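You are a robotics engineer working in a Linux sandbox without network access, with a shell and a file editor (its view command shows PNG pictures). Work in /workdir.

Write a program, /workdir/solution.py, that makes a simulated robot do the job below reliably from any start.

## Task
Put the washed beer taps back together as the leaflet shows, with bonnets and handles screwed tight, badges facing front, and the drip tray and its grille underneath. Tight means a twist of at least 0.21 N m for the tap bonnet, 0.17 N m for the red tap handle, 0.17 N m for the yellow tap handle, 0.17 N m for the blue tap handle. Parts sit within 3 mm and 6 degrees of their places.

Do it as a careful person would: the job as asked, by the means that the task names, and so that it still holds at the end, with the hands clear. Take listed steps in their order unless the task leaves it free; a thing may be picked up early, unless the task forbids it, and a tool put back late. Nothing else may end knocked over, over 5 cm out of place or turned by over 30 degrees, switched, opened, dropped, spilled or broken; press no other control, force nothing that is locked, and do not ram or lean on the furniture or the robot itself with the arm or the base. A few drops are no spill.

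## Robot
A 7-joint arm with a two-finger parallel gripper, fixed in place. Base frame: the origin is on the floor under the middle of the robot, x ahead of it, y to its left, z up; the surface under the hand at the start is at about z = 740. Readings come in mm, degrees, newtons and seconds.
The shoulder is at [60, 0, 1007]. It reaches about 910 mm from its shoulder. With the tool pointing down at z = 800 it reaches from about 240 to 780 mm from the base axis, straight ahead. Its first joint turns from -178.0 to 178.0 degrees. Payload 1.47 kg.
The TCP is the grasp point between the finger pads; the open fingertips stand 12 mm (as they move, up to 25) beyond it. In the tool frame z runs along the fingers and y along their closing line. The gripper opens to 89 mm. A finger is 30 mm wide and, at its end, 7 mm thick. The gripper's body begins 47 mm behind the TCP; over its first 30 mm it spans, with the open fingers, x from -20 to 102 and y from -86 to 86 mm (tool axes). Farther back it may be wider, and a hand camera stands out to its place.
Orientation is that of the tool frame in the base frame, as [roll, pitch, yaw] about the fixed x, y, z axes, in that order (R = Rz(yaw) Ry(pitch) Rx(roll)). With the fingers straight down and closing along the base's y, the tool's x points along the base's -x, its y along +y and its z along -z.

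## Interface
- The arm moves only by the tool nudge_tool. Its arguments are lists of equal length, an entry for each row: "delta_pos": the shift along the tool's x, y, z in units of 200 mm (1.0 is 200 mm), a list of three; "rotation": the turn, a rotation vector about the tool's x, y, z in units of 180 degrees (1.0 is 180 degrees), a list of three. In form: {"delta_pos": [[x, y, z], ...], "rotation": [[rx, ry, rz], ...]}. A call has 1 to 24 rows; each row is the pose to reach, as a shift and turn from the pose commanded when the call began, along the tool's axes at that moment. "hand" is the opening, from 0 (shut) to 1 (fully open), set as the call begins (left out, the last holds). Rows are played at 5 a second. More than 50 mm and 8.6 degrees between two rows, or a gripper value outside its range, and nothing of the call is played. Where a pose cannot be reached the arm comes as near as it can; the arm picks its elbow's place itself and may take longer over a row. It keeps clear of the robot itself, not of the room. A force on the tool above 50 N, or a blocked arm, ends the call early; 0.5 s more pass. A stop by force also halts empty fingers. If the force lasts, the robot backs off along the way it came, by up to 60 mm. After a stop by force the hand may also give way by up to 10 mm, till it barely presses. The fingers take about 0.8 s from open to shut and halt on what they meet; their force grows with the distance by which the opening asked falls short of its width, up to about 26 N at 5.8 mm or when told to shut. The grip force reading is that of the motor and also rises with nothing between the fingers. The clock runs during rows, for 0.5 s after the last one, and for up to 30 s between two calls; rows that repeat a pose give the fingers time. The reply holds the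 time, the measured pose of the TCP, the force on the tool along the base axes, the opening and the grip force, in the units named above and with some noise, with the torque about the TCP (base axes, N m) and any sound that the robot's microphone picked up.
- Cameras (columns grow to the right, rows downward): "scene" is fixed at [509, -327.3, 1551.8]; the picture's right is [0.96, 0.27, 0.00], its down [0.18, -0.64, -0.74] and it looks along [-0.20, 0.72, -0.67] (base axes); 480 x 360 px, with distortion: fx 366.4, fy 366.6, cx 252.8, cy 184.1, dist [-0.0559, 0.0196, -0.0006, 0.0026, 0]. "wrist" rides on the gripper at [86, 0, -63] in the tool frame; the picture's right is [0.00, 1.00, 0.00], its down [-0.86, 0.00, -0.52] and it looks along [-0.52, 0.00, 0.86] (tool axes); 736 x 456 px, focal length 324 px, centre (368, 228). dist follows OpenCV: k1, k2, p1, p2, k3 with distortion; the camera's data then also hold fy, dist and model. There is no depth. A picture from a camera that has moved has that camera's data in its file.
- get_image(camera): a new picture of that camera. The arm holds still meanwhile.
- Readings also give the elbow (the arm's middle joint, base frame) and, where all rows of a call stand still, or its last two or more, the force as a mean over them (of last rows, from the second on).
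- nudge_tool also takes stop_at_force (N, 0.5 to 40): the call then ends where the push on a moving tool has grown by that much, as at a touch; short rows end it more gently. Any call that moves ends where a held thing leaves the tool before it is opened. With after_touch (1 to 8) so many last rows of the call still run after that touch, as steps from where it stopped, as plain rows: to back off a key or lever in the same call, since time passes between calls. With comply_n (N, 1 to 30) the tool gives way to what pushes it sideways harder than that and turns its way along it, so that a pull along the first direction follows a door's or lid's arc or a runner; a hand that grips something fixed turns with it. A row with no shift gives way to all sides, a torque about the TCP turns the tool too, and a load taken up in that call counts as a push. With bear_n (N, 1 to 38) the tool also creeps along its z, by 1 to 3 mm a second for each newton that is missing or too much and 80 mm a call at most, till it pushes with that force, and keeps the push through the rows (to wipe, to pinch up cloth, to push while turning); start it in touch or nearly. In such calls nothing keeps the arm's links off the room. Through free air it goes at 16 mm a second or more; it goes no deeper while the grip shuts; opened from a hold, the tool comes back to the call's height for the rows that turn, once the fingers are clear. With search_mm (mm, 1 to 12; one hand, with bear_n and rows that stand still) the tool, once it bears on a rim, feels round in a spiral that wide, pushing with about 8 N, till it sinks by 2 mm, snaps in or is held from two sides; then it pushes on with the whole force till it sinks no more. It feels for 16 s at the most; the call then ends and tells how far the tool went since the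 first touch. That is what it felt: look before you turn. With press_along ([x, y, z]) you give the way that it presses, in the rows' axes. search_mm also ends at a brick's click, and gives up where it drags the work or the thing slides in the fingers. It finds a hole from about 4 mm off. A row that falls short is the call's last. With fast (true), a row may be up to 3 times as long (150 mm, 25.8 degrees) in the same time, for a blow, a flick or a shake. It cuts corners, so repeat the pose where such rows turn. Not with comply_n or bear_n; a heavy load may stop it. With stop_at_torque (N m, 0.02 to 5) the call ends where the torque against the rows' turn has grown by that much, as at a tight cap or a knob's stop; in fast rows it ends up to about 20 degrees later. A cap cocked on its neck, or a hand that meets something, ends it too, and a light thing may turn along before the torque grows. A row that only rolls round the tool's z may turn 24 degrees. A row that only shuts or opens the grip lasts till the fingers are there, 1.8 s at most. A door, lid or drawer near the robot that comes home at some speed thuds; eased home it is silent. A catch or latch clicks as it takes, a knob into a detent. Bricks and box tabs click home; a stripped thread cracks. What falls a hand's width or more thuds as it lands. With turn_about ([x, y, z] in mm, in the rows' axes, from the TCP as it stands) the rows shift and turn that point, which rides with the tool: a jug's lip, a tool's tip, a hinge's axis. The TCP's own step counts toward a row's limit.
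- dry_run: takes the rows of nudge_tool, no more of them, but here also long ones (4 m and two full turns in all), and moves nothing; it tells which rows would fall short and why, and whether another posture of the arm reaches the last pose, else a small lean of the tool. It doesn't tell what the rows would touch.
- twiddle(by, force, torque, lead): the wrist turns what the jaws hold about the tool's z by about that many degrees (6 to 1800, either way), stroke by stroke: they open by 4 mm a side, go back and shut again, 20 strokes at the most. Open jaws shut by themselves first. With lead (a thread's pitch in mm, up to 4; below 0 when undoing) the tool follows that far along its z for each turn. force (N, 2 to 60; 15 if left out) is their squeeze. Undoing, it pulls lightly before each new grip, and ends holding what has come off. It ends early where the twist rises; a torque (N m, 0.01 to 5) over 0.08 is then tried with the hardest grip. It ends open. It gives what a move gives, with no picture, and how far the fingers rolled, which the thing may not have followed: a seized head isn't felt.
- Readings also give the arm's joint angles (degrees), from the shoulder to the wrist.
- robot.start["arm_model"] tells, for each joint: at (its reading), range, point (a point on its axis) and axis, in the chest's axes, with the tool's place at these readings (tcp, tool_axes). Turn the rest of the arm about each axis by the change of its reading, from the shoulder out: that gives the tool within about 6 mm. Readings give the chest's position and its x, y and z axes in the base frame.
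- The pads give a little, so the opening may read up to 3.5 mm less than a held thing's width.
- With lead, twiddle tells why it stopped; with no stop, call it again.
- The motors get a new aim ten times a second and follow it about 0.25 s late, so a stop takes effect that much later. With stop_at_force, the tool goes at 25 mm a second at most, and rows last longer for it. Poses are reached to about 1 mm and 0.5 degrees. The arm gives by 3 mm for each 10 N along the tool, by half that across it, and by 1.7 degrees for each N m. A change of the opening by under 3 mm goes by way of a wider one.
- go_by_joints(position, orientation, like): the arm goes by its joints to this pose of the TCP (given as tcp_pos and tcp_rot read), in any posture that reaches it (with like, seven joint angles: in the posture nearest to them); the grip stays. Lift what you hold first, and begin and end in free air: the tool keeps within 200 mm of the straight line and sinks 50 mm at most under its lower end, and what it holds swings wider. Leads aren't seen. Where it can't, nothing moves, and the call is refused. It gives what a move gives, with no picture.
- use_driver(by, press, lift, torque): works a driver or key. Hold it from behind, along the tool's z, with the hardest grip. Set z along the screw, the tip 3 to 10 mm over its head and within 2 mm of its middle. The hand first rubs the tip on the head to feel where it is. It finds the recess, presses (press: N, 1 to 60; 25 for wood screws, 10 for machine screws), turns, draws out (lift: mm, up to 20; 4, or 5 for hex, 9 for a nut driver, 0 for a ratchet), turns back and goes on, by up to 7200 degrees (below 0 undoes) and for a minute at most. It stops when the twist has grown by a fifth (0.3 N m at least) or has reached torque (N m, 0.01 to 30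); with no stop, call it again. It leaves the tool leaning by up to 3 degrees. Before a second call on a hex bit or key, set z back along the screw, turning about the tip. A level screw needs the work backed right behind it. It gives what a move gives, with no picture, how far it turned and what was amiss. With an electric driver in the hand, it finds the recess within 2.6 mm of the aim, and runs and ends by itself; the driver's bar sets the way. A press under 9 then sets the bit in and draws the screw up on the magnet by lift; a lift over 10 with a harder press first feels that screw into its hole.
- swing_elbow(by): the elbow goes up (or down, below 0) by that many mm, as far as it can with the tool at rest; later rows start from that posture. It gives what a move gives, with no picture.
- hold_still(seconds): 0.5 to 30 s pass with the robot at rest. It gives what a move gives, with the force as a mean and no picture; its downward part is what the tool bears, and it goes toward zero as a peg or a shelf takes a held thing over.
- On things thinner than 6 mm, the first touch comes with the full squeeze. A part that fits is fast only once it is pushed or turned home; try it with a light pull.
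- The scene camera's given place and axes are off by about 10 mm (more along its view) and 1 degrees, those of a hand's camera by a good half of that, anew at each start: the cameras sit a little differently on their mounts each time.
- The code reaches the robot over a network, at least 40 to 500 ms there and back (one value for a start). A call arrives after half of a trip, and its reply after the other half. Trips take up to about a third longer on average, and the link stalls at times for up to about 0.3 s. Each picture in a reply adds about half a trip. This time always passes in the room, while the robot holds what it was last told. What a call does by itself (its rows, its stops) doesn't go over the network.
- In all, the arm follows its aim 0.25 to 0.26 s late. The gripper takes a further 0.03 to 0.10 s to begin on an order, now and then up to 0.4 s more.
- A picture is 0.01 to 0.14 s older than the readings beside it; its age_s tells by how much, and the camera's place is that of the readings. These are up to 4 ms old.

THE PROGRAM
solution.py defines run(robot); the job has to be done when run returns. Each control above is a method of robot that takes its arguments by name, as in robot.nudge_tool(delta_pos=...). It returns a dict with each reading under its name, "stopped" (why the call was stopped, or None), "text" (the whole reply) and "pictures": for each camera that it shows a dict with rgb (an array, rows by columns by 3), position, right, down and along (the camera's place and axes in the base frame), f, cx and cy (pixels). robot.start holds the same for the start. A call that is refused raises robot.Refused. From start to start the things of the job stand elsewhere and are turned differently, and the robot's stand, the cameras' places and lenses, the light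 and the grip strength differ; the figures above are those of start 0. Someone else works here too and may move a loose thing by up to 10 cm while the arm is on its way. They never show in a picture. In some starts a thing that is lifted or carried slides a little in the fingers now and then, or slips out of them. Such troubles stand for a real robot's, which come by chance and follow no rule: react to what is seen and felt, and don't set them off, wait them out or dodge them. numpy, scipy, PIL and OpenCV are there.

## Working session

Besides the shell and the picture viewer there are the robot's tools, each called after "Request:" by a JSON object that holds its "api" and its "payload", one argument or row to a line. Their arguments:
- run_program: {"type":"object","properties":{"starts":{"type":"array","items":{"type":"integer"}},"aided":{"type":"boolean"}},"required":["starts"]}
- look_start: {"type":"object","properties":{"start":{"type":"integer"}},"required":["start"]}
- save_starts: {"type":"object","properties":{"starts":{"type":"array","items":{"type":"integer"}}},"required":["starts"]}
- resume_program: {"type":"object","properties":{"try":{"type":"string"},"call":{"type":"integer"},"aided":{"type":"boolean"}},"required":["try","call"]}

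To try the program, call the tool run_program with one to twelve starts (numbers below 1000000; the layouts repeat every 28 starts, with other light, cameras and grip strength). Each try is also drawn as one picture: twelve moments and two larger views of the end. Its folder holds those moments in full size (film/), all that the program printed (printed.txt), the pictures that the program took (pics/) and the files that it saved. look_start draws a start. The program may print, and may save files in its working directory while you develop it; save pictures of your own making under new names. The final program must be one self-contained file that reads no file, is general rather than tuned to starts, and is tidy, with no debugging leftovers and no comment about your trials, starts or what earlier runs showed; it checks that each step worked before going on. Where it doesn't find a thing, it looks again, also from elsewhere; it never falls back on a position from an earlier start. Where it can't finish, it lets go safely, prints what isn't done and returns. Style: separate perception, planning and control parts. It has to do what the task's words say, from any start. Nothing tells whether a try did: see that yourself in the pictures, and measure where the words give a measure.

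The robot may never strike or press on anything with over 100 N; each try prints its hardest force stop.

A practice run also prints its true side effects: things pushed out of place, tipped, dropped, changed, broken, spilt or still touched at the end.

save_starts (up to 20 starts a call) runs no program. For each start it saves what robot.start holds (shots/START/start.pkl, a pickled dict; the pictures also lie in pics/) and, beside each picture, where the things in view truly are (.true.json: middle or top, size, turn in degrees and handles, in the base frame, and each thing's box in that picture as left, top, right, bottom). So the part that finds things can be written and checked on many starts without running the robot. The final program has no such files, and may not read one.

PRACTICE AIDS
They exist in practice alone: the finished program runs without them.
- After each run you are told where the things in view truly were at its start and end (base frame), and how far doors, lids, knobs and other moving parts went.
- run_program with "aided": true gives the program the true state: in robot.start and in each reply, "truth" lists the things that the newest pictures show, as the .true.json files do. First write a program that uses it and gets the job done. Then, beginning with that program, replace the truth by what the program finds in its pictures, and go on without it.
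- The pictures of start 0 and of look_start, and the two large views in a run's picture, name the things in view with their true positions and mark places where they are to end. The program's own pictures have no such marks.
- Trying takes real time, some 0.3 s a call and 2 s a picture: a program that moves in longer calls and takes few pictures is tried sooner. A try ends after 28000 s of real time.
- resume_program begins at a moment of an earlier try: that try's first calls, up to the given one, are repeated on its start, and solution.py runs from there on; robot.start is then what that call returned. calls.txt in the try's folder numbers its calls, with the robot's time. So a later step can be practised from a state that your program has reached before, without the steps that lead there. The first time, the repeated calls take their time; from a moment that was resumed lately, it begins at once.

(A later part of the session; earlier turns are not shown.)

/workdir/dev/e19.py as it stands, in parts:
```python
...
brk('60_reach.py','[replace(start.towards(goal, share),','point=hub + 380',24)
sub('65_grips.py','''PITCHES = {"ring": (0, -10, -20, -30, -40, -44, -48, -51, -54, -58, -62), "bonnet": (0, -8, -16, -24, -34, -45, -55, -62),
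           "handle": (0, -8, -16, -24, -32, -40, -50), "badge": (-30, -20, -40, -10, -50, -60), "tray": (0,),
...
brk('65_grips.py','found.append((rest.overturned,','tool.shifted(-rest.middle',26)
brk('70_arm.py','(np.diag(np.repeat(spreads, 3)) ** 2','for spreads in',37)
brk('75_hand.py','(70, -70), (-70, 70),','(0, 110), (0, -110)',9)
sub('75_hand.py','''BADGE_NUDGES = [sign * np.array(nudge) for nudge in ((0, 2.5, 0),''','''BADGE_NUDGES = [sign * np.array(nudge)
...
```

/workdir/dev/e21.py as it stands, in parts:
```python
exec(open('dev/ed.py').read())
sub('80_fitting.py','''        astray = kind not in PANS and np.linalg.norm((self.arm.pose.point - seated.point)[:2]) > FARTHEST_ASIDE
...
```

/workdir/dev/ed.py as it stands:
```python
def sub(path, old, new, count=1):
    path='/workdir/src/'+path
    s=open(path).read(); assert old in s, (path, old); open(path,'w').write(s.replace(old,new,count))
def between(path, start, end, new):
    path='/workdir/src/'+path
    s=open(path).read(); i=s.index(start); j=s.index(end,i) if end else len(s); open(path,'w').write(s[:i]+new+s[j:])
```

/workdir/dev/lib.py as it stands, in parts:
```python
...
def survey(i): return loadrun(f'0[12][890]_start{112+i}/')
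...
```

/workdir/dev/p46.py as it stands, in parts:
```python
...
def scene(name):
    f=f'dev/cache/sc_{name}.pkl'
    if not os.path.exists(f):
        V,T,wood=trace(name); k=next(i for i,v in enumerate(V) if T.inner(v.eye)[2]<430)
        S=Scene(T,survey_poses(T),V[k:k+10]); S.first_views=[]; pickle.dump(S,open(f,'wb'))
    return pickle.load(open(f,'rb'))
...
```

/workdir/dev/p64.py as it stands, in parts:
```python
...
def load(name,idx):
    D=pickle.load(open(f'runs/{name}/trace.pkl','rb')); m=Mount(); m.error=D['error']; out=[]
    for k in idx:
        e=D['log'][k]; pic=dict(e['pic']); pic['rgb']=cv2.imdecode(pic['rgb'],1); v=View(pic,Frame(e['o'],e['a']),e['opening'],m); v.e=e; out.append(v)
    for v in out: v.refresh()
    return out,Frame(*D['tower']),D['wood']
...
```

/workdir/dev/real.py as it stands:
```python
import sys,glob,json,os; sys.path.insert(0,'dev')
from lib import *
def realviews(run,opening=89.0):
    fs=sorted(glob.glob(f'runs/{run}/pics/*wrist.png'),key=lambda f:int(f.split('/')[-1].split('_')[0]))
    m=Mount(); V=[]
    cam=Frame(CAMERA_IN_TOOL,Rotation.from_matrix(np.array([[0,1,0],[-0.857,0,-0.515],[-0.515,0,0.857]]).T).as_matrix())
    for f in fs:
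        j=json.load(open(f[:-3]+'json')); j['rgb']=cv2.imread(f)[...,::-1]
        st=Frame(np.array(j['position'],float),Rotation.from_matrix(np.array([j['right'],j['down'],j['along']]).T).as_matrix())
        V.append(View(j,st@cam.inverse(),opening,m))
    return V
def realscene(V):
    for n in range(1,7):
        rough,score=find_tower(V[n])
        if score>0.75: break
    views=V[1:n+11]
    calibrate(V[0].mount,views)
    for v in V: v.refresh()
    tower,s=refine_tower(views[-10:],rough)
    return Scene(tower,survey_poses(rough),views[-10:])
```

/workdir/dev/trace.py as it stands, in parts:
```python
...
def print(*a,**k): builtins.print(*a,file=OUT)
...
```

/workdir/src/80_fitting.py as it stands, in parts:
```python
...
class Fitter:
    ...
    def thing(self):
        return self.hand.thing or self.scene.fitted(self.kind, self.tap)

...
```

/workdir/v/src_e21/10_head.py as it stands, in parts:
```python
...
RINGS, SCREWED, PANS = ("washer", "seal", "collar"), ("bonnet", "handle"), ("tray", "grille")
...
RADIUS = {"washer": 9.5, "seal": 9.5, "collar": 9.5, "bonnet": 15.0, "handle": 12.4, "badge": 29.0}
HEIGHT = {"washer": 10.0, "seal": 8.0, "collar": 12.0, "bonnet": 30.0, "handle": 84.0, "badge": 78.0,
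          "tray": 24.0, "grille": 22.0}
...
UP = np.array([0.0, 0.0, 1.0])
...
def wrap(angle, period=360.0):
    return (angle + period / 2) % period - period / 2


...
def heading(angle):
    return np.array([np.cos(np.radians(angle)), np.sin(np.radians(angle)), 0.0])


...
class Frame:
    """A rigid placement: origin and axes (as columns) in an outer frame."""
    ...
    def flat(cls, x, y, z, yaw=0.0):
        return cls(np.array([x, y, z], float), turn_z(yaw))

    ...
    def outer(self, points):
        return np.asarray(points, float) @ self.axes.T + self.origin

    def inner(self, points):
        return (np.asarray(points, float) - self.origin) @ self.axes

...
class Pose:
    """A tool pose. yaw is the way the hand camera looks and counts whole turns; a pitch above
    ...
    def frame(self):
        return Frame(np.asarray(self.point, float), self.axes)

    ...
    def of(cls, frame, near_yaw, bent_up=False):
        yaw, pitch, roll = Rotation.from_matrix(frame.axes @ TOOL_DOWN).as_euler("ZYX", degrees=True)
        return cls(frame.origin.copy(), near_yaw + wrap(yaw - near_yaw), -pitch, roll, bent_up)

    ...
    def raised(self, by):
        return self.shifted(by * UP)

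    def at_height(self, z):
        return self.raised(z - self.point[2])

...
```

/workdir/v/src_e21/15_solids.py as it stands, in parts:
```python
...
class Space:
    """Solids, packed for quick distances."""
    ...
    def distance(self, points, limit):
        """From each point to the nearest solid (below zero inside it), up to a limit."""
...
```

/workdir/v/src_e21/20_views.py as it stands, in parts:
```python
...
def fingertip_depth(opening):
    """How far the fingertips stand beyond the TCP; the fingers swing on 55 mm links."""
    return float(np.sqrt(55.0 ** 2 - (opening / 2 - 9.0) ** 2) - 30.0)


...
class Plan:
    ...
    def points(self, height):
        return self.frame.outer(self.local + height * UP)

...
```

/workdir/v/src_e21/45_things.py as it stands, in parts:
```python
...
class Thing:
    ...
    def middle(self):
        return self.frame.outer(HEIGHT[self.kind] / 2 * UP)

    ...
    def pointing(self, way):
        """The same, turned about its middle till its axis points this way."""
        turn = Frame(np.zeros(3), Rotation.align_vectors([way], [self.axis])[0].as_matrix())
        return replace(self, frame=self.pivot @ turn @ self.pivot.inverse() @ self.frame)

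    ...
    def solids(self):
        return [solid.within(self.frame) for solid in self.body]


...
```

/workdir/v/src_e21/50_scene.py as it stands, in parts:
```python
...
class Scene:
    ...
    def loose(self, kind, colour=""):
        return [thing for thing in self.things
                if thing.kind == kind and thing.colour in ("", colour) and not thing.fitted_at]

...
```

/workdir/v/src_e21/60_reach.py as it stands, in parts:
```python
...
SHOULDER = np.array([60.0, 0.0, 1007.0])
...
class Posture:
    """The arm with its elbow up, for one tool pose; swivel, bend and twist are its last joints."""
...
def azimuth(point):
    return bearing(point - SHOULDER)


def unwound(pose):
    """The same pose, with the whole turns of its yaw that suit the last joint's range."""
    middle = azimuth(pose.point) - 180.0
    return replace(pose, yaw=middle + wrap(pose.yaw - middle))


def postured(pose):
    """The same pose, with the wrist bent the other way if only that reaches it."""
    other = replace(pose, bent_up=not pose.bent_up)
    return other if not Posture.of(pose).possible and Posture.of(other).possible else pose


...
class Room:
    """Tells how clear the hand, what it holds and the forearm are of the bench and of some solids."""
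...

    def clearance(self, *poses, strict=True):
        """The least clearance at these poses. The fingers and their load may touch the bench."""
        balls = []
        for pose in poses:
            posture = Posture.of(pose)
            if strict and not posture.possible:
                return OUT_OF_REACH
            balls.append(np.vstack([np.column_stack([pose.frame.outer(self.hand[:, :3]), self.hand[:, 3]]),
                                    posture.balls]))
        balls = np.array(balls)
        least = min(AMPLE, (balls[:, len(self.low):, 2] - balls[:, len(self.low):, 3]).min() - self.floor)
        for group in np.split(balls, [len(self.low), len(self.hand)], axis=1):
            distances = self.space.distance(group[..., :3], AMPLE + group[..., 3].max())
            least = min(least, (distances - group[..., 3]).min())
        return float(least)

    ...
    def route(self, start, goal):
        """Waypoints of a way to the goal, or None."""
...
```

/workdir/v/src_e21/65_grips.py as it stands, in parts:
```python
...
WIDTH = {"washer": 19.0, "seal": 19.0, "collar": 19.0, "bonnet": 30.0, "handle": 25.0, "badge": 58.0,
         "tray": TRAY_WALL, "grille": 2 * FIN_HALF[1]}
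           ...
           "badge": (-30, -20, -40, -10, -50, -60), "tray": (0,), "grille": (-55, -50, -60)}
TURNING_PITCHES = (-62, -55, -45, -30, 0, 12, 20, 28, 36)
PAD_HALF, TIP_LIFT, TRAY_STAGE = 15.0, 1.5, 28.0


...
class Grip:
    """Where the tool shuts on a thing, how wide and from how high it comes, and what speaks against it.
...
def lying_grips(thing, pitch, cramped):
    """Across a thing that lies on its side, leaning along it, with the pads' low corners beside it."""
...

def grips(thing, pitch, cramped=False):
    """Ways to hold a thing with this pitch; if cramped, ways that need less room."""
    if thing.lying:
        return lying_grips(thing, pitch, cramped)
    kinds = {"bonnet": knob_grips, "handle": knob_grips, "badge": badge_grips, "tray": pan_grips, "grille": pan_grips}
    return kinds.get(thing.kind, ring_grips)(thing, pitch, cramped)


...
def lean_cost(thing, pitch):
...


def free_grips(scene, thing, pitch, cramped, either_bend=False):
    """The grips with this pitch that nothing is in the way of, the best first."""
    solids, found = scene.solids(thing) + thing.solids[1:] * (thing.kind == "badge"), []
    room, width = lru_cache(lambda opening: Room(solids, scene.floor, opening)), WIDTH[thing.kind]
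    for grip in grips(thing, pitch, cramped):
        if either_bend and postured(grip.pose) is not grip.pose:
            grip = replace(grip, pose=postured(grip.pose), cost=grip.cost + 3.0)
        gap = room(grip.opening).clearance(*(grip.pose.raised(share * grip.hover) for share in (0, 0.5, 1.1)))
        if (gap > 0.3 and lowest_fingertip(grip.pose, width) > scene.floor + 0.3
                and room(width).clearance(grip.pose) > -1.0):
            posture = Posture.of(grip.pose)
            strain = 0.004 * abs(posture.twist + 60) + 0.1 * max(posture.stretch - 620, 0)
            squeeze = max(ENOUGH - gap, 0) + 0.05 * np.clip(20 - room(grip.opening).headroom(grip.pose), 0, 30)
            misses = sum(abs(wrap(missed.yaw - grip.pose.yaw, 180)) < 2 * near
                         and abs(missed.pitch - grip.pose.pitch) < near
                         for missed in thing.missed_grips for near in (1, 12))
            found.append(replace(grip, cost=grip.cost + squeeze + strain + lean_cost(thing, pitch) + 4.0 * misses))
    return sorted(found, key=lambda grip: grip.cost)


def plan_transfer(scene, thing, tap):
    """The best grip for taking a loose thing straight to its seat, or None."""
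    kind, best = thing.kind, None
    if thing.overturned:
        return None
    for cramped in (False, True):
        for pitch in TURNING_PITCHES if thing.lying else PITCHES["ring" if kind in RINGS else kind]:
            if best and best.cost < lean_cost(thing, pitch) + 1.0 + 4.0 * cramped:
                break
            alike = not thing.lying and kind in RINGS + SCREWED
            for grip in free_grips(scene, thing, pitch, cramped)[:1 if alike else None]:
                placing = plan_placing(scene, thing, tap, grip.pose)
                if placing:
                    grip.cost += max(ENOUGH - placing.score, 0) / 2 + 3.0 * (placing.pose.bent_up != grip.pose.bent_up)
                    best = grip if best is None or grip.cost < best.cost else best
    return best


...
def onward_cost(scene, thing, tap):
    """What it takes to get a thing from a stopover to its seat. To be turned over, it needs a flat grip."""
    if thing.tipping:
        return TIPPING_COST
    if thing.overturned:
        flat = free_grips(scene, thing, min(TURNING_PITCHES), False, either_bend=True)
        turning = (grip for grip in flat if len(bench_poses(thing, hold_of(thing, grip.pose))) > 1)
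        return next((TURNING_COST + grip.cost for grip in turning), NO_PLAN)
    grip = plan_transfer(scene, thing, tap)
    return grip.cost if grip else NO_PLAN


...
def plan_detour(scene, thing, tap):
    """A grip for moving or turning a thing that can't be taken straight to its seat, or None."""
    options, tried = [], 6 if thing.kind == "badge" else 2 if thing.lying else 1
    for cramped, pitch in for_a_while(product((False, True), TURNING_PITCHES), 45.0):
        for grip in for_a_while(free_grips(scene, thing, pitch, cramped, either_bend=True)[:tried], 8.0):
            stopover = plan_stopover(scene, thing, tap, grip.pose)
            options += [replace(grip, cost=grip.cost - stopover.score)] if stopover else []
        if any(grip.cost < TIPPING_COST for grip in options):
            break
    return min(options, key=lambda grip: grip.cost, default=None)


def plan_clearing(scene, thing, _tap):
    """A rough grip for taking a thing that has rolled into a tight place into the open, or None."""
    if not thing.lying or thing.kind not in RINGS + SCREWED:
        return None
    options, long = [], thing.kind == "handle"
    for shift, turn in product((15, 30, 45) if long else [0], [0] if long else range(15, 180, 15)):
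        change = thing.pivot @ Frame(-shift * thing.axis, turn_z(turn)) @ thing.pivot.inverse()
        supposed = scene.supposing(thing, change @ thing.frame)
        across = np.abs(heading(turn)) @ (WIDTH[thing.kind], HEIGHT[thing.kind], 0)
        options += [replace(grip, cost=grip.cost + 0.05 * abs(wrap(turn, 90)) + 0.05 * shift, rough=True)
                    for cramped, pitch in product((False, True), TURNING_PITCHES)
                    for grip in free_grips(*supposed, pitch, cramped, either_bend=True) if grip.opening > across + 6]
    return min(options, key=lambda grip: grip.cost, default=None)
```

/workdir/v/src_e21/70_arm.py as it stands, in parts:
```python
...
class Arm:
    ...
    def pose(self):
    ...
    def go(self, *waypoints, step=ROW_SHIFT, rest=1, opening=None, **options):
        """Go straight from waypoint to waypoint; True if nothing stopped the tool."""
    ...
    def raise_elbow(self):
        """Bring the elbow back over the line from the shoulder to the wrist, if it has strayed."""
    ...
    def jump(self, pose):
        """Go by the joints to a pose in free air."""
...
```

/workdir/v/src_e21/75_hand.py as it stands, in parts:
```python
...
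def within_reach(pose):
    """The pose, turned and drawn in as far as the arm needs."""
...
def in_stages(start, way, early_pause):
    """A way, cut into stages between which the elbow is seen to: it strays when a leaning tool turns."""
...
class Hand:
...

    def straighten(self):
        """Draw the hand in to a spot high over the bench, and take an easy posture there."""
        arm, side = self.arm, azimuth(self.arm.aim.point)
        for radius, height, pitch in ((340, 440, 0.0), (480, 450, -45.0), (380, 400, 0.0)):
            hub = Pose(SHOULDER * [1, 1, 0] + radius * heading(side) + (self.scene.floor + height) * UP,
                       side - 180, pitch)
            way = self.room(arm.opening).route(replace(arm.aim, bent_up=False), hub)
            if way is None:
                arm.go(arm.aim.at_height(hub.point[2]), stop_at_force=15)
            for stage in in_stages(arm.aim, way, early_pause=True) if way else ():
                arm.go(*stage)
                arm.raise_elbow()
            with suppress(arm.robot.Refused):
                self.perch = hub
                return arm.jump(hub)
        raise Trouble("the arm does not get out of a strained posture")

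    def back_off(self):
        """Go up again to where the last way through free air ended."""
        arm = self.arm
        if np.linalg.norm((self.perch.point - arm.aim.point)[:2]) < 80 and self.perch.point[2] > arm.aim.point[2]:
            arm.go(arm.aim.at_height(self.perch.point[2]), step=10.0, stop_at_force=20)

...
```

```bash
cd /workdir && cat > dev/p71.py <<'E'
from real import *
S=pickle.load(open('dev/cache/s1028.pkl','rb')); b=S.loose('bonnet')[0]
sol=S.solids(b)
def why(pose,op):
    room=Room(sol,S.floor,op); P=Posture.of(pose)
    balls=np.vstack([np.column_stack([pose.frame.outer(room.hand[:, :3]), room.hand[:, 3]]),P.balls])
    d=[(Space([s]).distance(balls[:,:3],200)-balls[:,3]) for s in sol]
    out=[]
    for i in np.argsort([x.min() for x in d])[:2]:
        k=d[i].argmin(); out.append(f"{d[i].min():.0f} s{i} at {S.tower.inner(balls[k,:3]).round()} tool{pose.frame.inner(balls[k,:3]).round()}")
    return f"poss {P.possible} b{P.bend:.0f} sw{P.swivel:.0f} tw{P.twist:.0f} "+' | '.join(out)
for pitch in (-80,-70,-62,-45,-30,20,36,50):
    for g in lying_grips(b,pitch,True):
        if g.cost>4:
            p=postured(g.pose)
            print(pitch,round(wrap(p.yaw-S.tower.yaw)),p.bent_up,why(p,g.opening)); print('      up',why(p.raised(1.1*g.hover),g.opening))
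E
python dev/p71.py
```

```text
-80 -176 True poss True b-69 sw15 tw-3 -22 s123 at [-312.   75.   38.] tool[ -38.   -2. -247.] | -18 s126 at [-312.   75.   38.] tool[ -38.   -2. -247.]
      up poss True b-67 sw15 tw-3 -14 s123 at [-319.   77.   41.] tool[ -76.   -4. -247.] | -11 s126 at [-319.   77.   41.] tool[ -76.   -4. -247.]
-80 4 False poss False b149 sw11 tw-170 -62 s4 at [ 26.  73. 190.] tool[ 135.  -25. -143.] | -50 s8 at [-29.  63. 211.] tool[165. -30. -92.]
      up poss False b152 sw12 tw-169 -49 s7 at [ 24.  71. 226.] tool[ 130.  -26. -141.] | -43 s132 at [ 24.  71. 226.] tool[ 130.  -26. -141.]
-70 -176 True poss True b-60 sw16 tw-3 -14 s124 at [-183.   85.   30.] tool[-41.  -2. -95.] | -13 s126 at [-183.   85.   30.] tool[-41.  -2. -95.]
      up poss True b-57 sw17 tw-4 -5 s11 at [-122.   87.  180.] tool[ 83.  -0. -75.] | -4 s10 at [-122.   87.  180.] tool[ 83.  -0. -75.]
-70 4 False poss False b142 sw9 tw-171 -55 s7 at [ 18.  73. 227.] tool[ 148.  -24. -152.] | -49 s132 at [ 18.  73. 227.] tool[ 148.  -24. -152.]
      up poss False b145 sw9 tw-170 -52 s131 at [ 16.  72. 262.] tool[ 144.  -24. -149.] | -34 s4 at [ -3.  96. 174.] tool[  67.   -0. -102.]
-62 -176 True poss True b-49 sw17 tw-4 -14 s11 at [-108.   88.  152.] tool[ 89.  -0. -75.] | -8 s10 at [-108.   88.  152.] tool[ 89.  -0. -75.]
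      up poss True b-46 sw19 tw-6 -4 s10 at [-111.   88.  187.] tool[ 83.   0. -75.] | -1 s11 at [-111.   88.  187.] tool[ 83.   0. -75.]
-62 4 False poss False b136 sw8 tw-172 -65 s131 at [ -3.  72. 253.] tool[ 158.  -23. -160.] | -45 s132 at [ -3.  72. 253.] tool[ 158.  -23. -160.]
      up poss False b139 sw8 tw-171 -63 s131 at [ -5.  72. 288.] tool[ 154.  -24. -157.] | -32 s4 at [ -8.  95. 175.] tool[  55.   -0. -102.]
-45 -176 True poss True b-23 sw30 tw-17 -14 s11 at [-109.   88.  161.] tool[  67.   -0. -102.] | -13 s10 at [-109.   88.  161.] tool[  67.   -0. -102.]
      up poss True b-18 sw42 tw-27 -14 s9 at [-79.  90. 194.] tool[ 83.  -0. -75.] | -13 s12 at [-75.  90. 198.] tool[ 89.  -0. -75.]
-45 4 False poss False b122 sw5 tw-172 -61 s131 at [ -7.  79. 282.] tool[ 126.  -17. -215.] | -24 s13 at [-65.  68. 295.] tool[ 176.  -23. -183.]
      up poss False b125 sw6 tw-172 -46 s4 at [ 17.  84. 169.] tool[   0.  -13. -123.] | -34 s131 at [ -8.  78. 320.] tool[ 124.  -17. -212.]
-30 -176 False poss False b6 sw-32 tw37 -15 s11 at [-142.   73.  144.] tool[   0.   13. -117.] | -7 s10 at [-99.  89. 152.] tool[  43.   -0. -102.]
      up poss False b10 sw-23 tw29 -19 s11 at [-119.   77.  144.] tool[  0.  10. -70.] | -16 s9 at [-84.  90. 191.] tool[ 55.  -0. -93.]
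-30 4 False poss False b109 sw4 tw-173 -55 s131 at [-12.  85. 293.] tool[  75.  -10. -247.] | -49 s4 at [ 21.  97. 201.] tool[   0.   -0. -183.]
      up poss False b112 sw4 tw-172 -59 s4 at [ -8.  82. 189.] tool[  -0.  -13. -123.] | -53 s8 at [-11.  82. 184.] tool[  -0.  -13. -117.]
20 -176 False poss False b100 sw3 tw8 -51 s131 at [  3.  96. 248.] tool[  -0.    0. -220.] | -45 s7 at [ -9.  95. 214.] tool[  -0.    0. -183.]
      up poss False b103 sw3 tw8 -50 s8 at [-31.  81. 192.] tool[  -0.   13. -117.] | -46 s9 at [-31.  81. 192.] tool[  -0.   13. -117.]
20 4 False poss False b21 sw-8 tw-164 -35 s11 at [-123.   74.  152.] tool[   0.  -13. -117.] | -24 s10 at [-125.   74.  157.] tool[   0.  -13. -123.]
      up poss False b26 sw-7 tw-165 -24 s11 at [-107.   78.  148.] tool[  0. -10. -70.] | -21 s9 at [-78.  88. 186.] tool[-41.  -2. -95.]
36 -176 False poss False b114 sw4 tw7 -55 s131 at [ 13.  87. 286.] tool[ -75.   10. -247.] | -38 s4 at [ 36.  98. 190.] tool[  -0.    0. -183.]
      up poss False b118 sw5 tw8 -66 s4 at [  2.  83. 182.] tool[  -0.   13. -123.] | -44 s8 at [ -2.  83. 177.] tool[   0.   13. -117.]
36 4 False poss False b11 sw-11 tw-137 -18 s11 at [-111.   86.  148.] tool[ -41.   -2. -101.] | -6 s10 at [-111.   86.  148.] tool[ -41.   -2. -101.]
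      up poss False b7 sw-15 tw-143 -12 s11 at [-125.   77.  139.] tool[ -0. -10. -70.] | -11 s10 at [-107.   86.  184.] tool[-41.  -2. -95.]
50 -176 False poss False b126 sw6 tw8 -56 s131 at [ 12.  80. 271.] tool[-123.   17. -211.] | -27 s13 at [-45.  69. 285.] tool[-171.   23. -176.]
      up poss False b129 sw6 tw8 -44 s131 at [ 12.  79. 308.] tool[-121.   17. -209.] | -36 s4 at [ 22. 110. 160.] tool[  -0.  -13. -123.]
50 4 False poss False b10 sw-146 tw-29 -12 s126 at [-195.   82.   25.] tool[ 83.   0. -75.] | -10 s124 at [-195.   82.   25.] tool[ 83.   0. -75.]
      up poss False b7 sw-137 tw-39 -3 s11 at [-131.   84.  174.] tool[-41.  -2. -95.] | -1 s10 at [-131.   84.  174.] tool[-41.  -2. -95.]
```

```bash
cd /workdir && sed -n '/^class Pose/,/^class Solid/p' solution.py | head -60; sed -n '/^class Thing/,/def shape/p' solution.py; sed -n '/def perches/,/^# ====/p' src/60_reach.py | head -62
```

```text
class Pose:
    """A tool pose. yaw is the way the hand camera looks and counts whole turns; a pitch above
    zero swings the fingertips that way, a roll above zero swings them to the left. With
    bent_up, the wrist is bent upwards from the forearm."""
    point: np.ndarray
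    yaw: float
    pitch: float = 0.0
    roll: float = 0.0
    bent_up: bool = False

    @property
    def axes(self):
        angles = [self.yaw, -self.pitch, self.roll]
        return Rotation.from_euler("ZYX", angles, degrees=True).as_matrix() @ TOOL_DOWN

    @property
    def frame(self):
        return Frame(np.asarray(self.point, float), self.axes)

    @classmethod
    def of(cls, frame, near_yaw, bent_up=False):
        yaw, pitch, roll = Rotation.from_matrix(frame.axes @ TOOL_DOWN).as_euler("ZYX", degrees=True)
        return cls(frame.origin.copy(), near_yaw + wrap(yaw - near_yaw), -pitch, roll, bent_up)

    def shifted(self, shift):
        return replace(self, point=self.point + np.asarray(shift, float))

    def raised(self, by):
        return self.shifted(by * UP)

    def at_height(self, z):
        return self.raised(z - self.point[2])

    def towards(self, other, share):
        def mix(a, b):
            return a + share * (b - a)
        return Pose(mix(self.point, other.point), mix(self.yaw, other.yaw),
                    mix(self.pitch, other.pitch), mix(self.roll, other.roll), other.bent_up)

    def turned_about(self, point, angle):
        """The pose after a turn about the upright through a point."""
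        return replace(self, point=point + turn_z(angle) @ (self.point - point), yaw=self.yaw + angle)


@dataclass
class Solid:
class Thing:
    """A part. Its frame stands at the middle of its foot; a badge's face looks along -x."""
    kind: str
    frame: Frame
    colour: str = ""
    fitted_at: str = ""
    missed_grips: tuple = ()
    false_places: tuple = ()
    confirmed: bool = False

    @property
    def name(self):
        return f"{self.colour} {self.kind}".strip()

    @property
    def middle(self):
        return self.frame.outer(HEIGHT[self.kind] / 2 * UP)

    @property
    def axis(self):
        return self.frame.axes[:, 2]

    @property
    def lying(self):
        return abs(self.axis[2]) < 0.7

    @property
    def overturned(self):
        """Whether it is a bonnet on its head or a badge on its face."""
        return {"bonnet": -self.axis[2], "badge": self.frame.axes[2, 0]}.get(self.kind, 0.0) > 0.7

    @property
    def tipping(self):
        """Whether it is a badge that stands on its foot and leans backwards."""
        return self.kind == "badge" and self.axis[2] > 0.6 and -0.4 < self.frame.axes[2, 0] < -0.2

    @property
    def pivot(self):
        """A level frame at its middle."""
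        return Frame(self.middle, np.eye(3))

    @property
    def freedom(self):
        """The ways in which it may have moved on the bench. The rack sets a standing badge's turn."""
        return "xyc" if self.lying or self.kind in PANS else "xy"

    @property
    def reversed(self):
        """The same outline the other way round: a badge back to front, anything else end for end."""
        if self.kind == "badge":
            return replace(self, frame=self.frame @ Frame.flat(0, 0, 0, 180))
        return replace(self, frame=self.frame @ Frame(HEIGHT[self.kind] * UP, turn_by([180, 0, 0])))

    def pointing(self, way):
        """The same, turned about its middle till its axis points this way."""
        turn = Frame(np.zeros(3), Rotation.align_vectors([way], [self.axis])[0].as_matrix())
        return replace(self, frame=self.pivot @ turn @ self.pivot.inverse() @ self.frame)

    def shape(self, eye):
    def perches(self, pose):
        """Poses above and behind a pose, from which it may be approached."""
        inward = -heading(azimuth(pose.point))
        heights = [pose.point[2]] + [z for z in self.floor + np.array([170, 270, 380, 460]) if z > pose.point[2] + 20]
        near = [pose.at_height(z).shifted(pull * inward) for z in heights for pull in (0, 70, 160)][1:]
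        if abs(pose.pitch) > 15:
            away = -heading(bearing(pose.axes[:, 2]))
            near += [pose.shifted(back * away + pull * inward + rise * UP)
                     for back in (35, 90, 170) for pull in (0, 0.35 * back, 0.8 * back)
                     for rise in (0, 0.4 * back, back)]
        return near

    def way_out(self, pose, stride):
        """Steps of so many mm from a cramped pose to a roomy one, or None."""
        inward, across = -heading(azimuth(pose.point)), heading(azimuth(pose.point) + 90)
        least = min(2.0, self.clearance(pose, strict=False) - 1.0)

        def at(cell):
            back, side, rise, turn, lean = stride * np.array(cell)
            return replace(pose.shifted(back * inward + side * across + rise * UP),
                           yaw=pose.yaw + turn / 2, pitch=pose.pitch + lean / 3)

        origin, steps = (0,) * 5, np.vstack([np.eye(5, dtype=int), -np.eye(5, dtype=int)])
        paths, queue = {origin: [origin]}, [(0.0, origin)]
        while queue and len(paths) < 12000:
            _, cell = heappop(queue)
            for onward in (tuple(cell + step) for step in steps if tuple(cell + step) not in paths):
                gap = self.clearance(at(onward))
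                paths[onward] = paths[cell] + [onward]
                if gap > 30.0 and self.roomy(at(onward)):
                    return [at(passed) for passed in paths[onward]]
                if gap >= least:
                    heappush(queue, (stride * (len(paths[onward]) - 2 * onward[0]) / 30 - gap, onward))
        return None

    def route(self, start, goal):
        """Waypoints of a way to the goal, or None."""
        way = self.open_route(start, goal)
        if way is None:
            ways_out = [[end] if self.roomy(end) else self.way_out(end, 12.0) or self.way_out(end, 7.0) or [end]
                        for end in (start, goal)]
            way = self.open_route(ways_out[0][-1], ways_out[1][-1])
            way = way and ways_out[0][1:] + way + ways_out[1][-2::-1]
        return way

    def open_route(self, start, goal):
        """Waypoints of a short way over a few perches, as clear as can be had, or None."""
        hub = SHOULDER * [1, 1, 0] + (self.floor + 430) * UP
        hubs = [replace(start.towards(goal, share),
                        point=hub + 380 * heading(azimuth(start.towards(goal, share).point)))
                for share in (0.0, 0.5, 1.0)]
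        nodes = [start, goal] + self.perches(start) + self.perches(goal) + hubs
        gaps = np.array([self.clearance(node, strict=index > 1) for index, node in enumerate(nodes)])
        places = np.array([[*node.point, 1.5 * node.yaw, 2 * node.pitch] for node in nodes])
        for least in (30.0, 14.0, 5.0, 1.0):
            usable = (gaps >= least) | (np.arange(len(nodes)) < 2)
            costs = np.where(np.outer(usable, usable), np.linalg.norm(places[:, None] - places, axis=-1) + 40, 0)
            for end in (0, 1):
                costs[end] = costs[:, end] = costs[end] ** (1.0 if gaps[end] >= least else 1.3)
            checked = set()
            while True:
                length, before = dijkstra(costs, indices=0, return_predecessors=True)
```

```bash
cd /workdir && cat > dev/e22.py <<'E'
exec(open('dev/ed.py').read())
sub('65_grips.py','''def grips(thing, pitch, cramped=False):''','''def rough_grips(thing, pitch):
    """From any side and with the closing line askew too, the fingertips just round a small thing's middle."""
    found, size = [], np.array([WIDTH[thing.kind], HEIGHT[thing.kind]])
    for yaw, roll, along in product(range(0, 360, 10), (0, -12, 12, -24, 24), (-11.0, 11.0)):
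        axes = Pose(thing.middle, yaw, pitch, roll).axes
        askew = np.degrees(np.arcsin(min(abs(thing.axis @ axes[:, 1]), 1.0)))
        across = heading(askew)[:2] @ size
        point = thing.middle - (fingertip_depth(across) - 3.0) * axes[:, 2] - along * axes[:, 0]
        found.append(Grip(unwound(Pose(point, yaw, pitch, roll)), across + 7, size[0] / 2 + 9,
                          0.1 * abs(wrap(askew, 90)) + 0.05 * abs(roll), rough=True))
    return found


def grips(thing, pitch, cramped=False):''')
sub('65_grips.py','''def free_grips(scene, thing, pitch, cramped, either_bend=False):
    """The grips with this pitch that nothing is in the way of, the best first."""
''','''def free_grips(scene, thing, candidates, either_bend=True):
    """Those of some grips that nothing is in the way of, the best first."""
''')
sub('65_grips.py','''    for grip in grips(thing, pitch, cramped):
        if either_bend and postured(grip.pose) is not grip.pose:
            grip = replace(grip, pose=postured(grip.pose), cost=grip.cost + 3.0)
''','''    for grip in candidates:
        if room(grip.opening).blocks_hand(grip.pose):
            continue
        if either_bend and postured(grip.pose) is not grip.pose:
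            grip = replace(grip, pose=postured(grip.pose), cost=grip.cost + 3.0)
''')
sub('65_grips.py','''            found.append(replace(grip, cost=grip.cost + squeeze + strain + lean_cost(thing, pitch) + 4.0 * misses))''','''            cost = grip.cost + squeeze + strain + lean_cost(thing, grip.pose.pitch) + 4.0 * misses
            found.append(replace(grip, cost=cost))''')
sub('65_grips.py','free_grips(scene, thing, pitch, cramped)[:1 if alike else None]','free_grips(scene, thing, grips(thing, pitch, cramped), False)[:1 if alike else None]')
sub('65_grips.py','free_grips(scene, thing, min(TURNING_PITCHES), False, either_bend=True)','free_grips(scene, thing, grips(thing, min(TURNING_PITCHES)))')
sub('65_grips.py','free_grips(scene, thing, pitch, cramped, either_bend=True)[:tried]','free_grips(scene, thing, grips(thing, pitch, cramped))[:tried]')
s=open('src/65_grips.py').read(); i=s.index('def plan_clearing')
open('src/65_grips.py','w').write(s[:i]+'''def plan_clearing(scene, thing, _tap):
    """A rough grip for taking a thing that has rolled into a tight place into the open, or None."""
    candidates = []
    if thing.kind == "handle" and thing.lying:
        for shift, cramped, pitch in product((15, 30, 45), (False, True), ROUGH_PITCHES):
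            nearer_foot = replace(thing, frame=thing.frame @ Frame.flat(0, 0, -shift))
            candidates += [replace(grip, cost=grip.cost + 0.05 * shift, rough=True)
                           for grip in grips(nearer_foot, pitch, cramped)]
    elif thing.kind == "bonnet" or thing.kind in RINGS and thing.lying:
        candidates = [grip for pitch in ROUGH_PITCHES for grip in rough_grips(thing, pitch)]
    return next(iter(free_grips(scene, thing, candidates)), None)


''')
sub('65_grips.py','''TURNING_PITCHES = (-62, -55, -45, -30, 0, 12, 20, 28, 36)
''','''TURNING_PITCHES = (-62, -55, -45, -30, 0, 12, 20, 28, 36)
ROUGH_PITCHES = (-69, -62, -55, -48, -40, -30, -15, 0, 12, 20, 28, 36, 44)
''')
sub('60_reach.py','''    def clearance(self, *poses, strict=True):''','''    def blocks_hand(self, pose):
        radii = self.hand[:, 3]
        return np.any(self.space.distance(pose.frame.outer(self.hand[:, :3]), radii.max()) < radii)

    def clearance(self, *poses, strict=True):''')
E
python dev/e22.py; sed -n 34,62p src/15_solids.py; cat > dev/p72.py <<'E'
from real import *
S=pickle.load(open('dev/cache/s1028.pkl','rb')); b=S.loose('bonnet')[0]
t=time.time(); G=free_grips(S,b,[g for p in ROUGH_PITCHES for g in rough_grips(b,p)]); print(time.time()-t,len(G))
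for g in G[:8]:
    p=g.pose; print(round(wrap(p.yaw-S.tower.yaw)),p.pitch,p.roll,p.bent_up,round(g.opening),round(g.cost,1),Room(S.solids(b),S.floor,g.opening).clearance(p,p.raised(12),p.raised(26)))
if G:
    g=G[0]; tower=S.tower; goal=g.pose.raised(g.hover)
    spot = tower.outer((-90, np.copysign(290, tower.inner(goal.point)[1] - 150), 280))
    switch = within_reach(unwound(Pose(spot, azimuth(spot) - 180, -15.0)))
    t=time.time(); w=Room(S.solids(),S.floor,g.opening).route(replace(switch, pitch=-80.0, bent_up=True) if goal.bent_up else S.survey[0],goal); print(w and len(w),time.time()-t)
E
python dev/p72.py
```

```text
class Space:
    """Solids, packed for quick distances."""

    def __init__(self, solids):
        self.axes = np.float32([solid.frame.axes for solid in solids])
        self.origins = np.float32([solid.frame.origin for solid in solids])
        self.halves = np.float32([solid.half for solid in solids])
        self.roundings = np.float32([solid.rounding for solid in solids])

    def distance(self, points, limit):
        """From each point to the nearest solid (below zero inside it), up to a limit."""
        flat = np.float32(points).reshape(-1, 3)
        spans = np.einsum("sij,sj->si", np.abs(self.axes), self.halves) + limit
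        near = np.all((self.origins + spans > flat.min(axis=0)) & (self.origins - spans < flat.max(axis=0)), axis=1)
        rounding = self.roundings[near, None]
        beyond = np.abs(self.axes[near].transpose(0, 2, 1) @ (flat.T - self.origins[near, :, None]))
        x, y, z = (beyond - self.halves[near, :, None]).transpose(1, 0, 2)

        def corner(a, b):
            return np.sqrt(np.maximum(a, 0) ** 2 + np.maximum(b, 0) ** 2) + np.minimum(np.maximum(a, b), 0)

        distances = corner(corner(x + rounding, y + rounding) - rounding, z)
        return distances.min(axis=0, initial=limit).reshape(np.shape(points)[:-1])


0.9261209964752197 0
```

```bash
cd /workdir && cat > dev/p73.py <<'E'
exec(open('dev/p71.py').read().split('for pitch in')[0])
room=lru_cache(lambda o:Room(sol,S.floor,o))
R=[]
for p in ROUGH_PITCHES:
  for g in rough_grips(b,p):
    for up in (0,3,6):
        q=g.pose.raised(up); r=room(round(g.opening))
        c=(r.space.distance(q.frame.outer(r.hand[:,:3]),60)-r.hand[:,3]).min()
        if c>-6:
            q=postured(q); R.append((r.clearance(q,q.raised(12),q.raised(25)),up,q,g.opening))
R.sort(key=lambda r:-r[0])
for c,up,q,o in R[:14]:
    print(f"{c:.1f} up{up} yaw{wrap(q.yaw-S.tower.yaw):.0f} p{q.pitch} r{q.roll} o{o:.0f}",why(q,o)); print('     ',why(q.raised(25),o))
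E
python dev/p73.py
```

```text
4.0 up3 yaw-95 p-69 r24 o48 poss True b59 sw103 tw-155 5 s6 at [-103.  101.   18.] tool[-12. -28.  19.] | 5 s11 at [-121.   48.  148.] tool[ 89.   0. -75.]
      poss True b59 sw102 tw-153 4 s18 at [-135.   14.  150.] tool[  55.   -0. -102.] | 5 s11 at [-121.   48.  173.] tool[ 89.   0. -75.]
4.0 up6 yaw-95 p-69 r24 o48 poss True b59 sw103 tw-155 5 s11 at [-121.   48.  151.] tool[ 89.   0. -75.] | 6 s6 at [-103.  101.   21.] tool[-12. -28.  19.]
      poss True b59 sw102 tw-152 4 s18 at [-135.   10.  141.] tool[  43.    0. -102.] | 5 s11 at [-121.   48.  176.] tool[ 89.   0. -75.]
3.8 up6 yaw-145 p-69 r-12 o49 poss True b51 sw118 tw-147 4 s1 at [-59.  70.  23.] tool[-12.  28.  19.] | 6 s11 at [-109.   44.  153.] tool[ 89.  -0. -75.]
      poss True b50 sw117 tw-144 6 s18 at [-132.   21.  167.] tool[  67.   -0. -102.] | 6 s10 at [-109.   44.  178.] tool[ 89.  -0. -75.]
1.7 up6 yaw-155 p-62 r24 o37 poss True b-53 sw29 tw-19 2 s6 at [-80. 112.  21.] tool[-12. -22.  21.] | 5 s126 at [-196.   90.   49.] tool[-41.  -2. -95.]
      poss True b-51 sw30 tw-21 7 s120 at [-134.  139.   80.] tool[  0. -46. -43.] | 9 s107 at [-145.  139.   85.] tool[  0. -45. -55.]
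1.4 up6 yaw-145 p-62 r24 o41 poss True b-54 sw9 tw-14 1 s6 at [-85. 113.  21.] tool[-12. -24.  20.] | 6 s124 at [-194.   69.   49.] tool[-41.  -2. -95.]
      poss True b-52 sw10 tw-15 8 s11 at [-128.  103.  175.] tool[ 83.  -0. -75.] | 9 s10 at [-128.  103.  175.] tool[ 83.  -0. -75.]
1.1 up3 yaw-125 p-69 r0 o49 poss True b54 sw108 tw-147 3 s1 at [-56.  73.  22.] tool[-12.  28.  19.] | 4 s11 at [-108.   46.  150.] tool[ 89.   0. -75.]
      poss True b54 sw106 tw-144 1 s18 at [-130.   16.  153.] tool[  55.   -0. -102.] | 3 s17 at [-127.   19.  165.] tool[  67.    0. -102.]
1.1 up6 yaw-125 p-69 r0 o49 poss True b54 sw107 tw-147 2 s18 at [-127.   19.  143.] tool[  67.    0. -102.] | 4 s11 at [-108.   46.  153.] tool[ 89.   0. -75.]
      poss True b54 sw106 tw-144 1 s18 at [-130.   16.  156.] tool[  55.   -0. -102.] | 2 s17 at [-127.   19.  168.] tool[  67.    0. -102.]
1.0 up6 yaw-135 p-62 r24 o45 poss True b-54 sw-10 tw-10 1 s6 at [-89. 113.  21.] tool[-12. -26.  20.] | 2 s11 at [-127.   96.  155.] tool[ 89.   0. -75.]
      poss True b-52 sw-11 tw-10 2 s11 at [-129.   94.  175.] tool[ 83.   0. -75.] | 4 s10 at [-129.   94.  175.] tool[ 83.   0. -75.]
0.9 up6 yaw-155 p-55 r24 o37 poss True b-43 sw36 tw-28 1 s6 at [-81. 111.  20.] tool[-12. -22.  21.] | 3 s120 at [-131.  140.   58.] tool[ -0. -45. -43.]
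      poss True b-42 sw38 tw-30 3 s120 at [-131.  140.   83.] tool[ -0. -45. -43.] | 10 s107 at [-152.  127.  101.] tool[ -0. -30. -70.]
0.9 up6 yaw-165 p-62 r-24 o48 poss True b42 sw124 tw-138 1 s1 at [-63.  68.  20.] tool[-12.  28.  19.] | 5 s18 at [-125.   26.  147.] tool[  67.    0. -102.]
      poss True b40 sw122 tw-136 3 s9 at [-97.  45. 180.] tool[ 89.   0. -75.] | 5 s10 at [-97.  45. 180.] tool[ 89.   0. -75.]
0.8 up3 yaw-145 p-69 r-12 o49 poss True b51 sw118 tw-147 1 s1 at [-59.  70.  20.] tool[-12.  28.  19.] | 5 s6 at [-99. 108.  24.] tool[-12. -28.  19.]
      poss True b50 sw117 tw-144 6 s10 at [-109.   44.  175.] tool[ 89.  -0. -75.] | 6 s11 at [-109.   44.  175.] tool[ 89.  -0. -75.]
0.6 up6 yaw-125 p12 r24 o49 poss True b52 sw-34 tw-16 1 s6 at [-100.  104.   16.] tool[ 12. -28.  19.] | 2 s11 at [-131.   93.  141.] tool[-41.   2. -95.]
      poss True b54 sw-33 tw-17 1 s11 at [-131.   93.  166.] tool[-41.   2. -95.] | 1 s9 at [-104.  129.  181.] tool[   0.   13. -117.]
0.6 up6 yaw-165 p-55 r12 o38 poss True b-40 sw28 tw-18 1 s10 at [-111.  104.  160.] tool[ 83.  -0. -81.] | 2 s11 at [-111.  104.  160.] tool[ 83.  -0. -81.]
      poss True b-38 sw30 tw-20 3 s9 at [-102.  104.  187.] tool[ 89.   0. -75.] | 3 s10 at [-106.  104.  182.] tool[ 83.  -0. -75.]
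0.4 up3 yaw-165 p-55 r12 o38 poss True b-40 sw28 tw-18 0 s6 at [-81. 112.  20.] tool[-12. -22.  21.] | 2 s10 at [-107.  104.  162.] tool[ 89.   0. -81.]
      poss True b-38 sw30 tw-20 2 s10 at [-106.  104.  179.] tool[ 83.  -0. -75.] | 3 s9 at [-102.  104.  184.] tool[ 89.   0. -75.]
```

```bash
cd /workdir && cat > dev/e23.py <<'E'
exec(open('dev/ed.py').read())
sub('65_grips.py','''        found.append(Grip(unwound(Pose(point, yaw, pitch, roll)), across + 7, size[0] / 2 + 9,
                          0.1 * abs(wrap(askew, 90)) + 0.05 * abs(roll), rough=True))
''','''        pose, cost = unwound(Pose(point, yaw, pitch, roll)), 0.1 * abs(wrap(askew, 90)) + 0.05 * abs(roll)
        found += [Grip(pose.raised(lift * size[0]), across + 7, size[0] / 2 + 9, cost + 12 * lift, rough=True)
                  for lift in (0.0, 0.1, 0.2)]
''')
sub('65_grips.py','''    return next(iter(free_grips(scene, thing, candidates)), None)
''','''    return min(free_grips(scene, thing, candidates),
               key=lambda grip: grip.cost + 0.05 * abs(Posture.of(grip.pose).swivel), default=None)
''')
# posture
sub('70_arm.py','''    @property
    def opening(self):''','''    @property
    def leans_forward(self):
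        """Whether the second joint tilts the upper arm the way in which the first one points."""
        return bool(self.reading["joint angles"][1] > 0)

    @property
    def opening(self):''')
between('75_hand.py','    def straighten(self):','    def back_off(self):','''    def straighten(self):
        """Take an easy posture high over the bench.

        The first joint comes round to the front where the arm, with its elbow up, needs its
        second joint tilted as it is now: far out if that leans forward, and else drawn in.
        """
        arm, side = self.arm, azimuth(self.scene.tower.origin)
        for radius, height in ((570, 385), (540, 400)) if arm.leans_forward else ((340, 440), (380, 400)):
            hub = Pose(SHOULDER * [1, 1, 0] + radius * heading(side) + (self.scene.floor + height) * UP, side - 180)
            way = self.room(arm.opening).route(replace(arm.aim, bent_up=False), hub)
            for stage in in_stages(arm.aim, way or [arm.aim.at_height(hub.point[2]), hub], early_pause=True):
                arm.go(*stage)
                arm.raise_elbow()
            with suppress(arm.robot.Refused):
                self.perch = hub
                return arm.jump(hub)

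''')
E
cat dev/ed.py; python dev/e23.py; grep -n "def back_off" src/75_hand.py; cat > dev/p74.py <<'E'
from real import *
S=pickle.load(open('dev/cache/s1028.pkl','rb')); b=S.loose('bonnet')[0]; tower=S.tower
def routed(g):
    goal=g.pose.raised(g.hover)
    spot = tower.outer((-90, np.copysign(290, tower.inner(goal.point)[1] - 150), 280))
    switch = within_reach(unwound(Pose(spot, azimuth(spot) - 180, -15.0)))
    t=time.time(); w=Room(S.solids(),S.floor,g.opening).route(replace(switch, pitch=-80.0, bent_up=True) if goal.bent_up else S.survey[0],goal); return (w and len(w),round(time.time()-t,1))
def show(g): p=g.pose; return f"yaw{wrap(p.yaw-tower.yaw):.0f} p{p.pitch} r{p.roll} up{p.bent_up} o{g.opening:.0f} c{g.cost:.1f} {routed(g)}"
t=time.time(); g=plan_clearing(S,b,'red'); print(time.time()-t, show(g))
rng=np.random.default_rng(int(sys.argv[1]))
c=S.loose('collar')[0]
for i in range(14):
    th=b if i%2 else c; other=c if i%2 else b; other.frame=tower@Frame.flat(-287,-238,0)
    R=RADIUS[th.kind]; x,y,a=rng.uniform(-115,-63-R*1.2),rng.choice([rng.uniform(-90,90),rng.choice([-1,1])*(109-R*1.2)]),rng.uniform(0,180)
    th.frame=tower@Frame.flat(x,y,5+R-HEIGHT[th.kind]/2); th.frame=th.pointing(heading(tower.yaw+a)).frame
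    easy=any(free_grips(S,th,grips(th,p,cr)) for p in TURNING_PITCHES for cr in (0,1))
    g=None if easy else plan_clearing(S,th,'red')
    print(th.kind,round(x),round(y),round(a),easy,g and show(g),flush=True)
E
(timeout 100 python dev/p74.py 1 > v/o1.txt 2>&1 & timeout 100 python dev/p74.py 2 > v/o2.txt 2>&1; wait); cat v/o1.txt v/o2.txt
```

```text
def sub(path, old, new, count=1):
    path='/workdir/src/'+path
    s=open(path).read(); assert old in s, (path, old); open(path,'w').write(s.replace(old,new,count))
def between(path, start, end, new):
    path='/workdir/src/'+path
    s=open(path).read(); i=s.index(start); j=s.index(end,i) if end else len(s); open(path,'w').write(s[:i]+new+s[j:])
135:    def back_off(self):
2.3917362689971924 yaw-165 p-55 r12 upTrue o38 c13.1 (3, 0.1)
collar -94 81 171 False yaw165 p-62 r-24 upTrue o29 c11.1 (3, 0.1)
bonnet -104 -91 74 True None
collar -93 98 97 False yaw-95 p20 r24 upFalse o27 c9.5 (2, 0.0)
bonnet -104 52 82 False yaw175 p-62 r0 upTrue o39 c5.1 (3, 0.2)
collar -110 -17 47 True None
bonnet -89 -40 177 True None
collar -76 -98 50 False yaw75 p44 r-24 upFalse o27 c9.7 (4, 0.2)
bonnet -110 -91 21 False yaw105 p36 r0 upFalse o40 c2.5 (4, 0.2)
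collar -90 -98 165 False yaw85 p28 r0 upFalse o22 c6.7 (4, 0.2)
bonnet -114 5 11 True None
collar -89 -98 47 False yaw95 p28 r0 upFalse o29 c9.3 (5, 0.5)
bonnet -86 91 136 False yaw-125 p-69 r0 upFalse o42 c6.5 (3, 0.1)
collar -109 -98 142 False yaw85 p36 r0 upFalse o27 c8.8 (3, 0.1)
bonnet -108 54 15 True None
2.4074978828430176 yaw-165 p-55 r12 upTrue o38 c13.1 (3, 0.1)
collar -104 -98 17 False yaw95 p36 r0 upFalse o23 c6.5 (4, 0.3)
bonnet -95 41 10 True None
collar -104 -98 27 False yaw95 p36 r0 upFalse o25 c7.7 (4, 0.2)
bonnet -100 30 114 False yaw-165 p-62 r0 upTrue o41 c5.6 (3, 0.1)
collar -76 33 34 False yaw-155 p-55 r12 upTrue o29 c9.9 (3, 0.2)
bonnet -103 91 140 False yaw-115 p-69 r0 upFalse o44 c4.3 (3, 0.1)
collar -102 76 125 False yaw-165 p-62 r0 upTrue o25 c7.8 (3, 0.1)
bonnet -111 -71 159 True None
collar -87 98 73 False yaw-85 p-69 r24 upFalse o26 c9.6 (2, 0.0)
bonnet -97 -91 79 True None
collar -79 -98 90 False yaw95 p28 r-12 upFalse o26 c10.0 (4, 0.3)
bonnet -91 91 39 False yaw-125 p-69 r0 upFalse o44 c6.6 (3, 0.1)
collar -111 98 82 False yaw-95 p20 r12 upFalse o27 c8.3 (2, 0.1)
bonnet -84 60 175 False yaw175 p-55 r-12 upTrue o42 c6.6 (3, 0.1)
```

```bash
cd /workdir && cat dev/trace.py; cat dev/p69.py; git diff --no-index v/src_e21/75_hand.py src/75_hand.py | head -60
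```

```text
# ---- dev tracing ----
import pickle,time,traceback,sys,builtins
LOG=[]; TAG=['']; SC=[None]; PICK=slice(None); _steps=steps; steps=lambda s:_steps(s)[PICK]; OUT=open('log.txt','w',buffering=1)
def print(*a,**k): builtins.print(*a,file=OUT)
np.set_printoptions(precision=1,suppress=True,linewidth=200)
def _look(self):
    r=self.robot.get_image(camera='wrist'); p=r['pictures']['wrist']
    q=dict(p); q['rgb']=cv2.imencode('.png',p['rgb'])[1]
    h=HAND[0]
    LOG.append(dict(pic=q,o=self.tool.origin,a=self.tool.axes,opening=self.opening,q=self.reading['joint angles'],truth=r.get('truth'),tag=TAG[0],t=self.reading['time_s'],
        held=h and h.thing and (h.thing.kind,h.held.origin.copy(),h.held.axes.copy())))
    self.truth=r.get('truth')
    if h and h.thing and self.truth:
        th=h.thing; mid=(self.tool@h.held).outer(HEIGHT[th.kind]/2*UP)
        c=[t for t in self.truth if np.linalg.norm(t['centre']-mid)<25 and th.kind in t['name']]
        if c: t=min(c,key=lambda t:np.linalg.norm(t['centre']-mid)); print('   in hand off',(t['centre']-mid)@self.tool.axes,'tilt',t['tilt'])
    return View(p,self.tool,self.opening,self.mount)
Arm.look=_look
HAND=[None]
def spy(arm,kind,look=True):
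    if look: arm.look()
    c=[t for t in arm.truth or [] if kind in t['name'] and np.linalg.norm((t['centre']-arm.pose.point)[:2])<25 and t['centre'][2]>900]
    print('      spy',[(t['centre'],t['yaw'],t['tilt']) for t in c])
def note(arm,text):
    r=arm.reading
    print(f"   [{len(LOG)}] {r['time_s']:.0f}s",text,'F',r['force'],'Tz',r['ft_torque'][2],'w',r['opening'],r['grasp_force'],(r['stopped'] or '')[8:40])
_play=Arm.play
def play(self,*a,**k):
    try: return _play(self,*a,**k)
    finally:
        for l in self.reading['text'].split('\n'):
            if 'heard' in l.lower() or 'out of reach' in l: print('      SOUND',f"{self.reading['time_s']:.0f}s",l[:200])
Arm.play=play
_fetch=Hand.fetch
def fetch(self,kind,tap):
    TAG[0]=f'{kind} {tap}'; HAND[0]=self; SC[0]=self.scene; print(kind,tap,f"cpu {time.process_time():.0f}"); _fetch(self,kind,tap)
    a=self.arm; note(a,f"holds {self.scene.tower.inner(self.thing.middle)} axis {self.thing.axis} yaw {a.aim.yaw-self.scene.tower.yaw:.0f} pitch {a.aim.pitch:.0f} q {np.round(a.reading['joint angles']).astype(int)}")
Hand.fetch=fetch
_first=first_survey
def first_survey(arm):
    s=_first(arm); SC[0]=s; print('tower',s.tower.origin,round(s.tower.yaw,2),'mount',arm.mount.error,'missing',s.missing()); return s
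_run=run
def run(robot):
    global ARM
    _init=Arm.__init__
    def init(self,robot):
        global ARM; _init(self,robot); ARM=self
    Arm.__init__=init
    try: _run(robot); note(ARM,'END')
    except Exception: print(traceback.format_exc(limit=-4)); note(ARM,'CRASH'); ARM.look()
    finally:
        s=SC[0]
        dump(dict(log=LOG,error=ARM.mount.error,tower=s and (s.tower.origin,s.tower.axes),wood=s and s.wood),open('trace.pkl','wb'))
CALLS=[]
def _wrap(name):
    f=getattr(Arm,name)
    def g(self,*a,**k):
        before=self.aim; r0=self.reading
        try: return f(self,*a,**k)
        finally:
            if self.reading is not r0:
                want=a[0][-1] if name=='play' else self.aim
                CALLS.append((name,self.reading['time_s'],before.point.copy(),want.point.copy(),want.axes,self.tool.origin,self.tool.axes,self.reading['stopped'],len(a[0]) if name=='play' else 0,sorted(k),self.reading['joint angles'],self.reading['force']))
    setattr(Arm,name,g)
for _n in ('play','raise_elbow'): _wrap(_n)
import atexit
_dump=pickle.dump
def dump(o,f): o['calls']=CALLS; _dump(o,f)
import sys; sys.path.insert(0,'dev')
from p46 import *
np.set_printoptions(precision=0,suppress=True,linewidth=200)
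def dump(name,a,b):
    D=pickle.load(open(f'runs/{name}/trace.pkl','rb')); T=Frame(*D['tower']); print(name)
    for c in D['calls']:
        if a<c[1]<b:
            p=Pose.of(Frame(c[5],c[6]),0.0)
            print(' ',c[0][:5],round(c[1]),np.round(c[10]).astype(int),'at',np.round(T.inner(c[5])).astype(int),'az',round(azimuth(c[5])),'p',round(p.pitch),(c[7] or '')[:60])
if __name__=='__main__':
  for a in sys.argv[1:]:
    n,x,y=a.split(','); dump(n,float(x),float(y))bash: git: command not found
```

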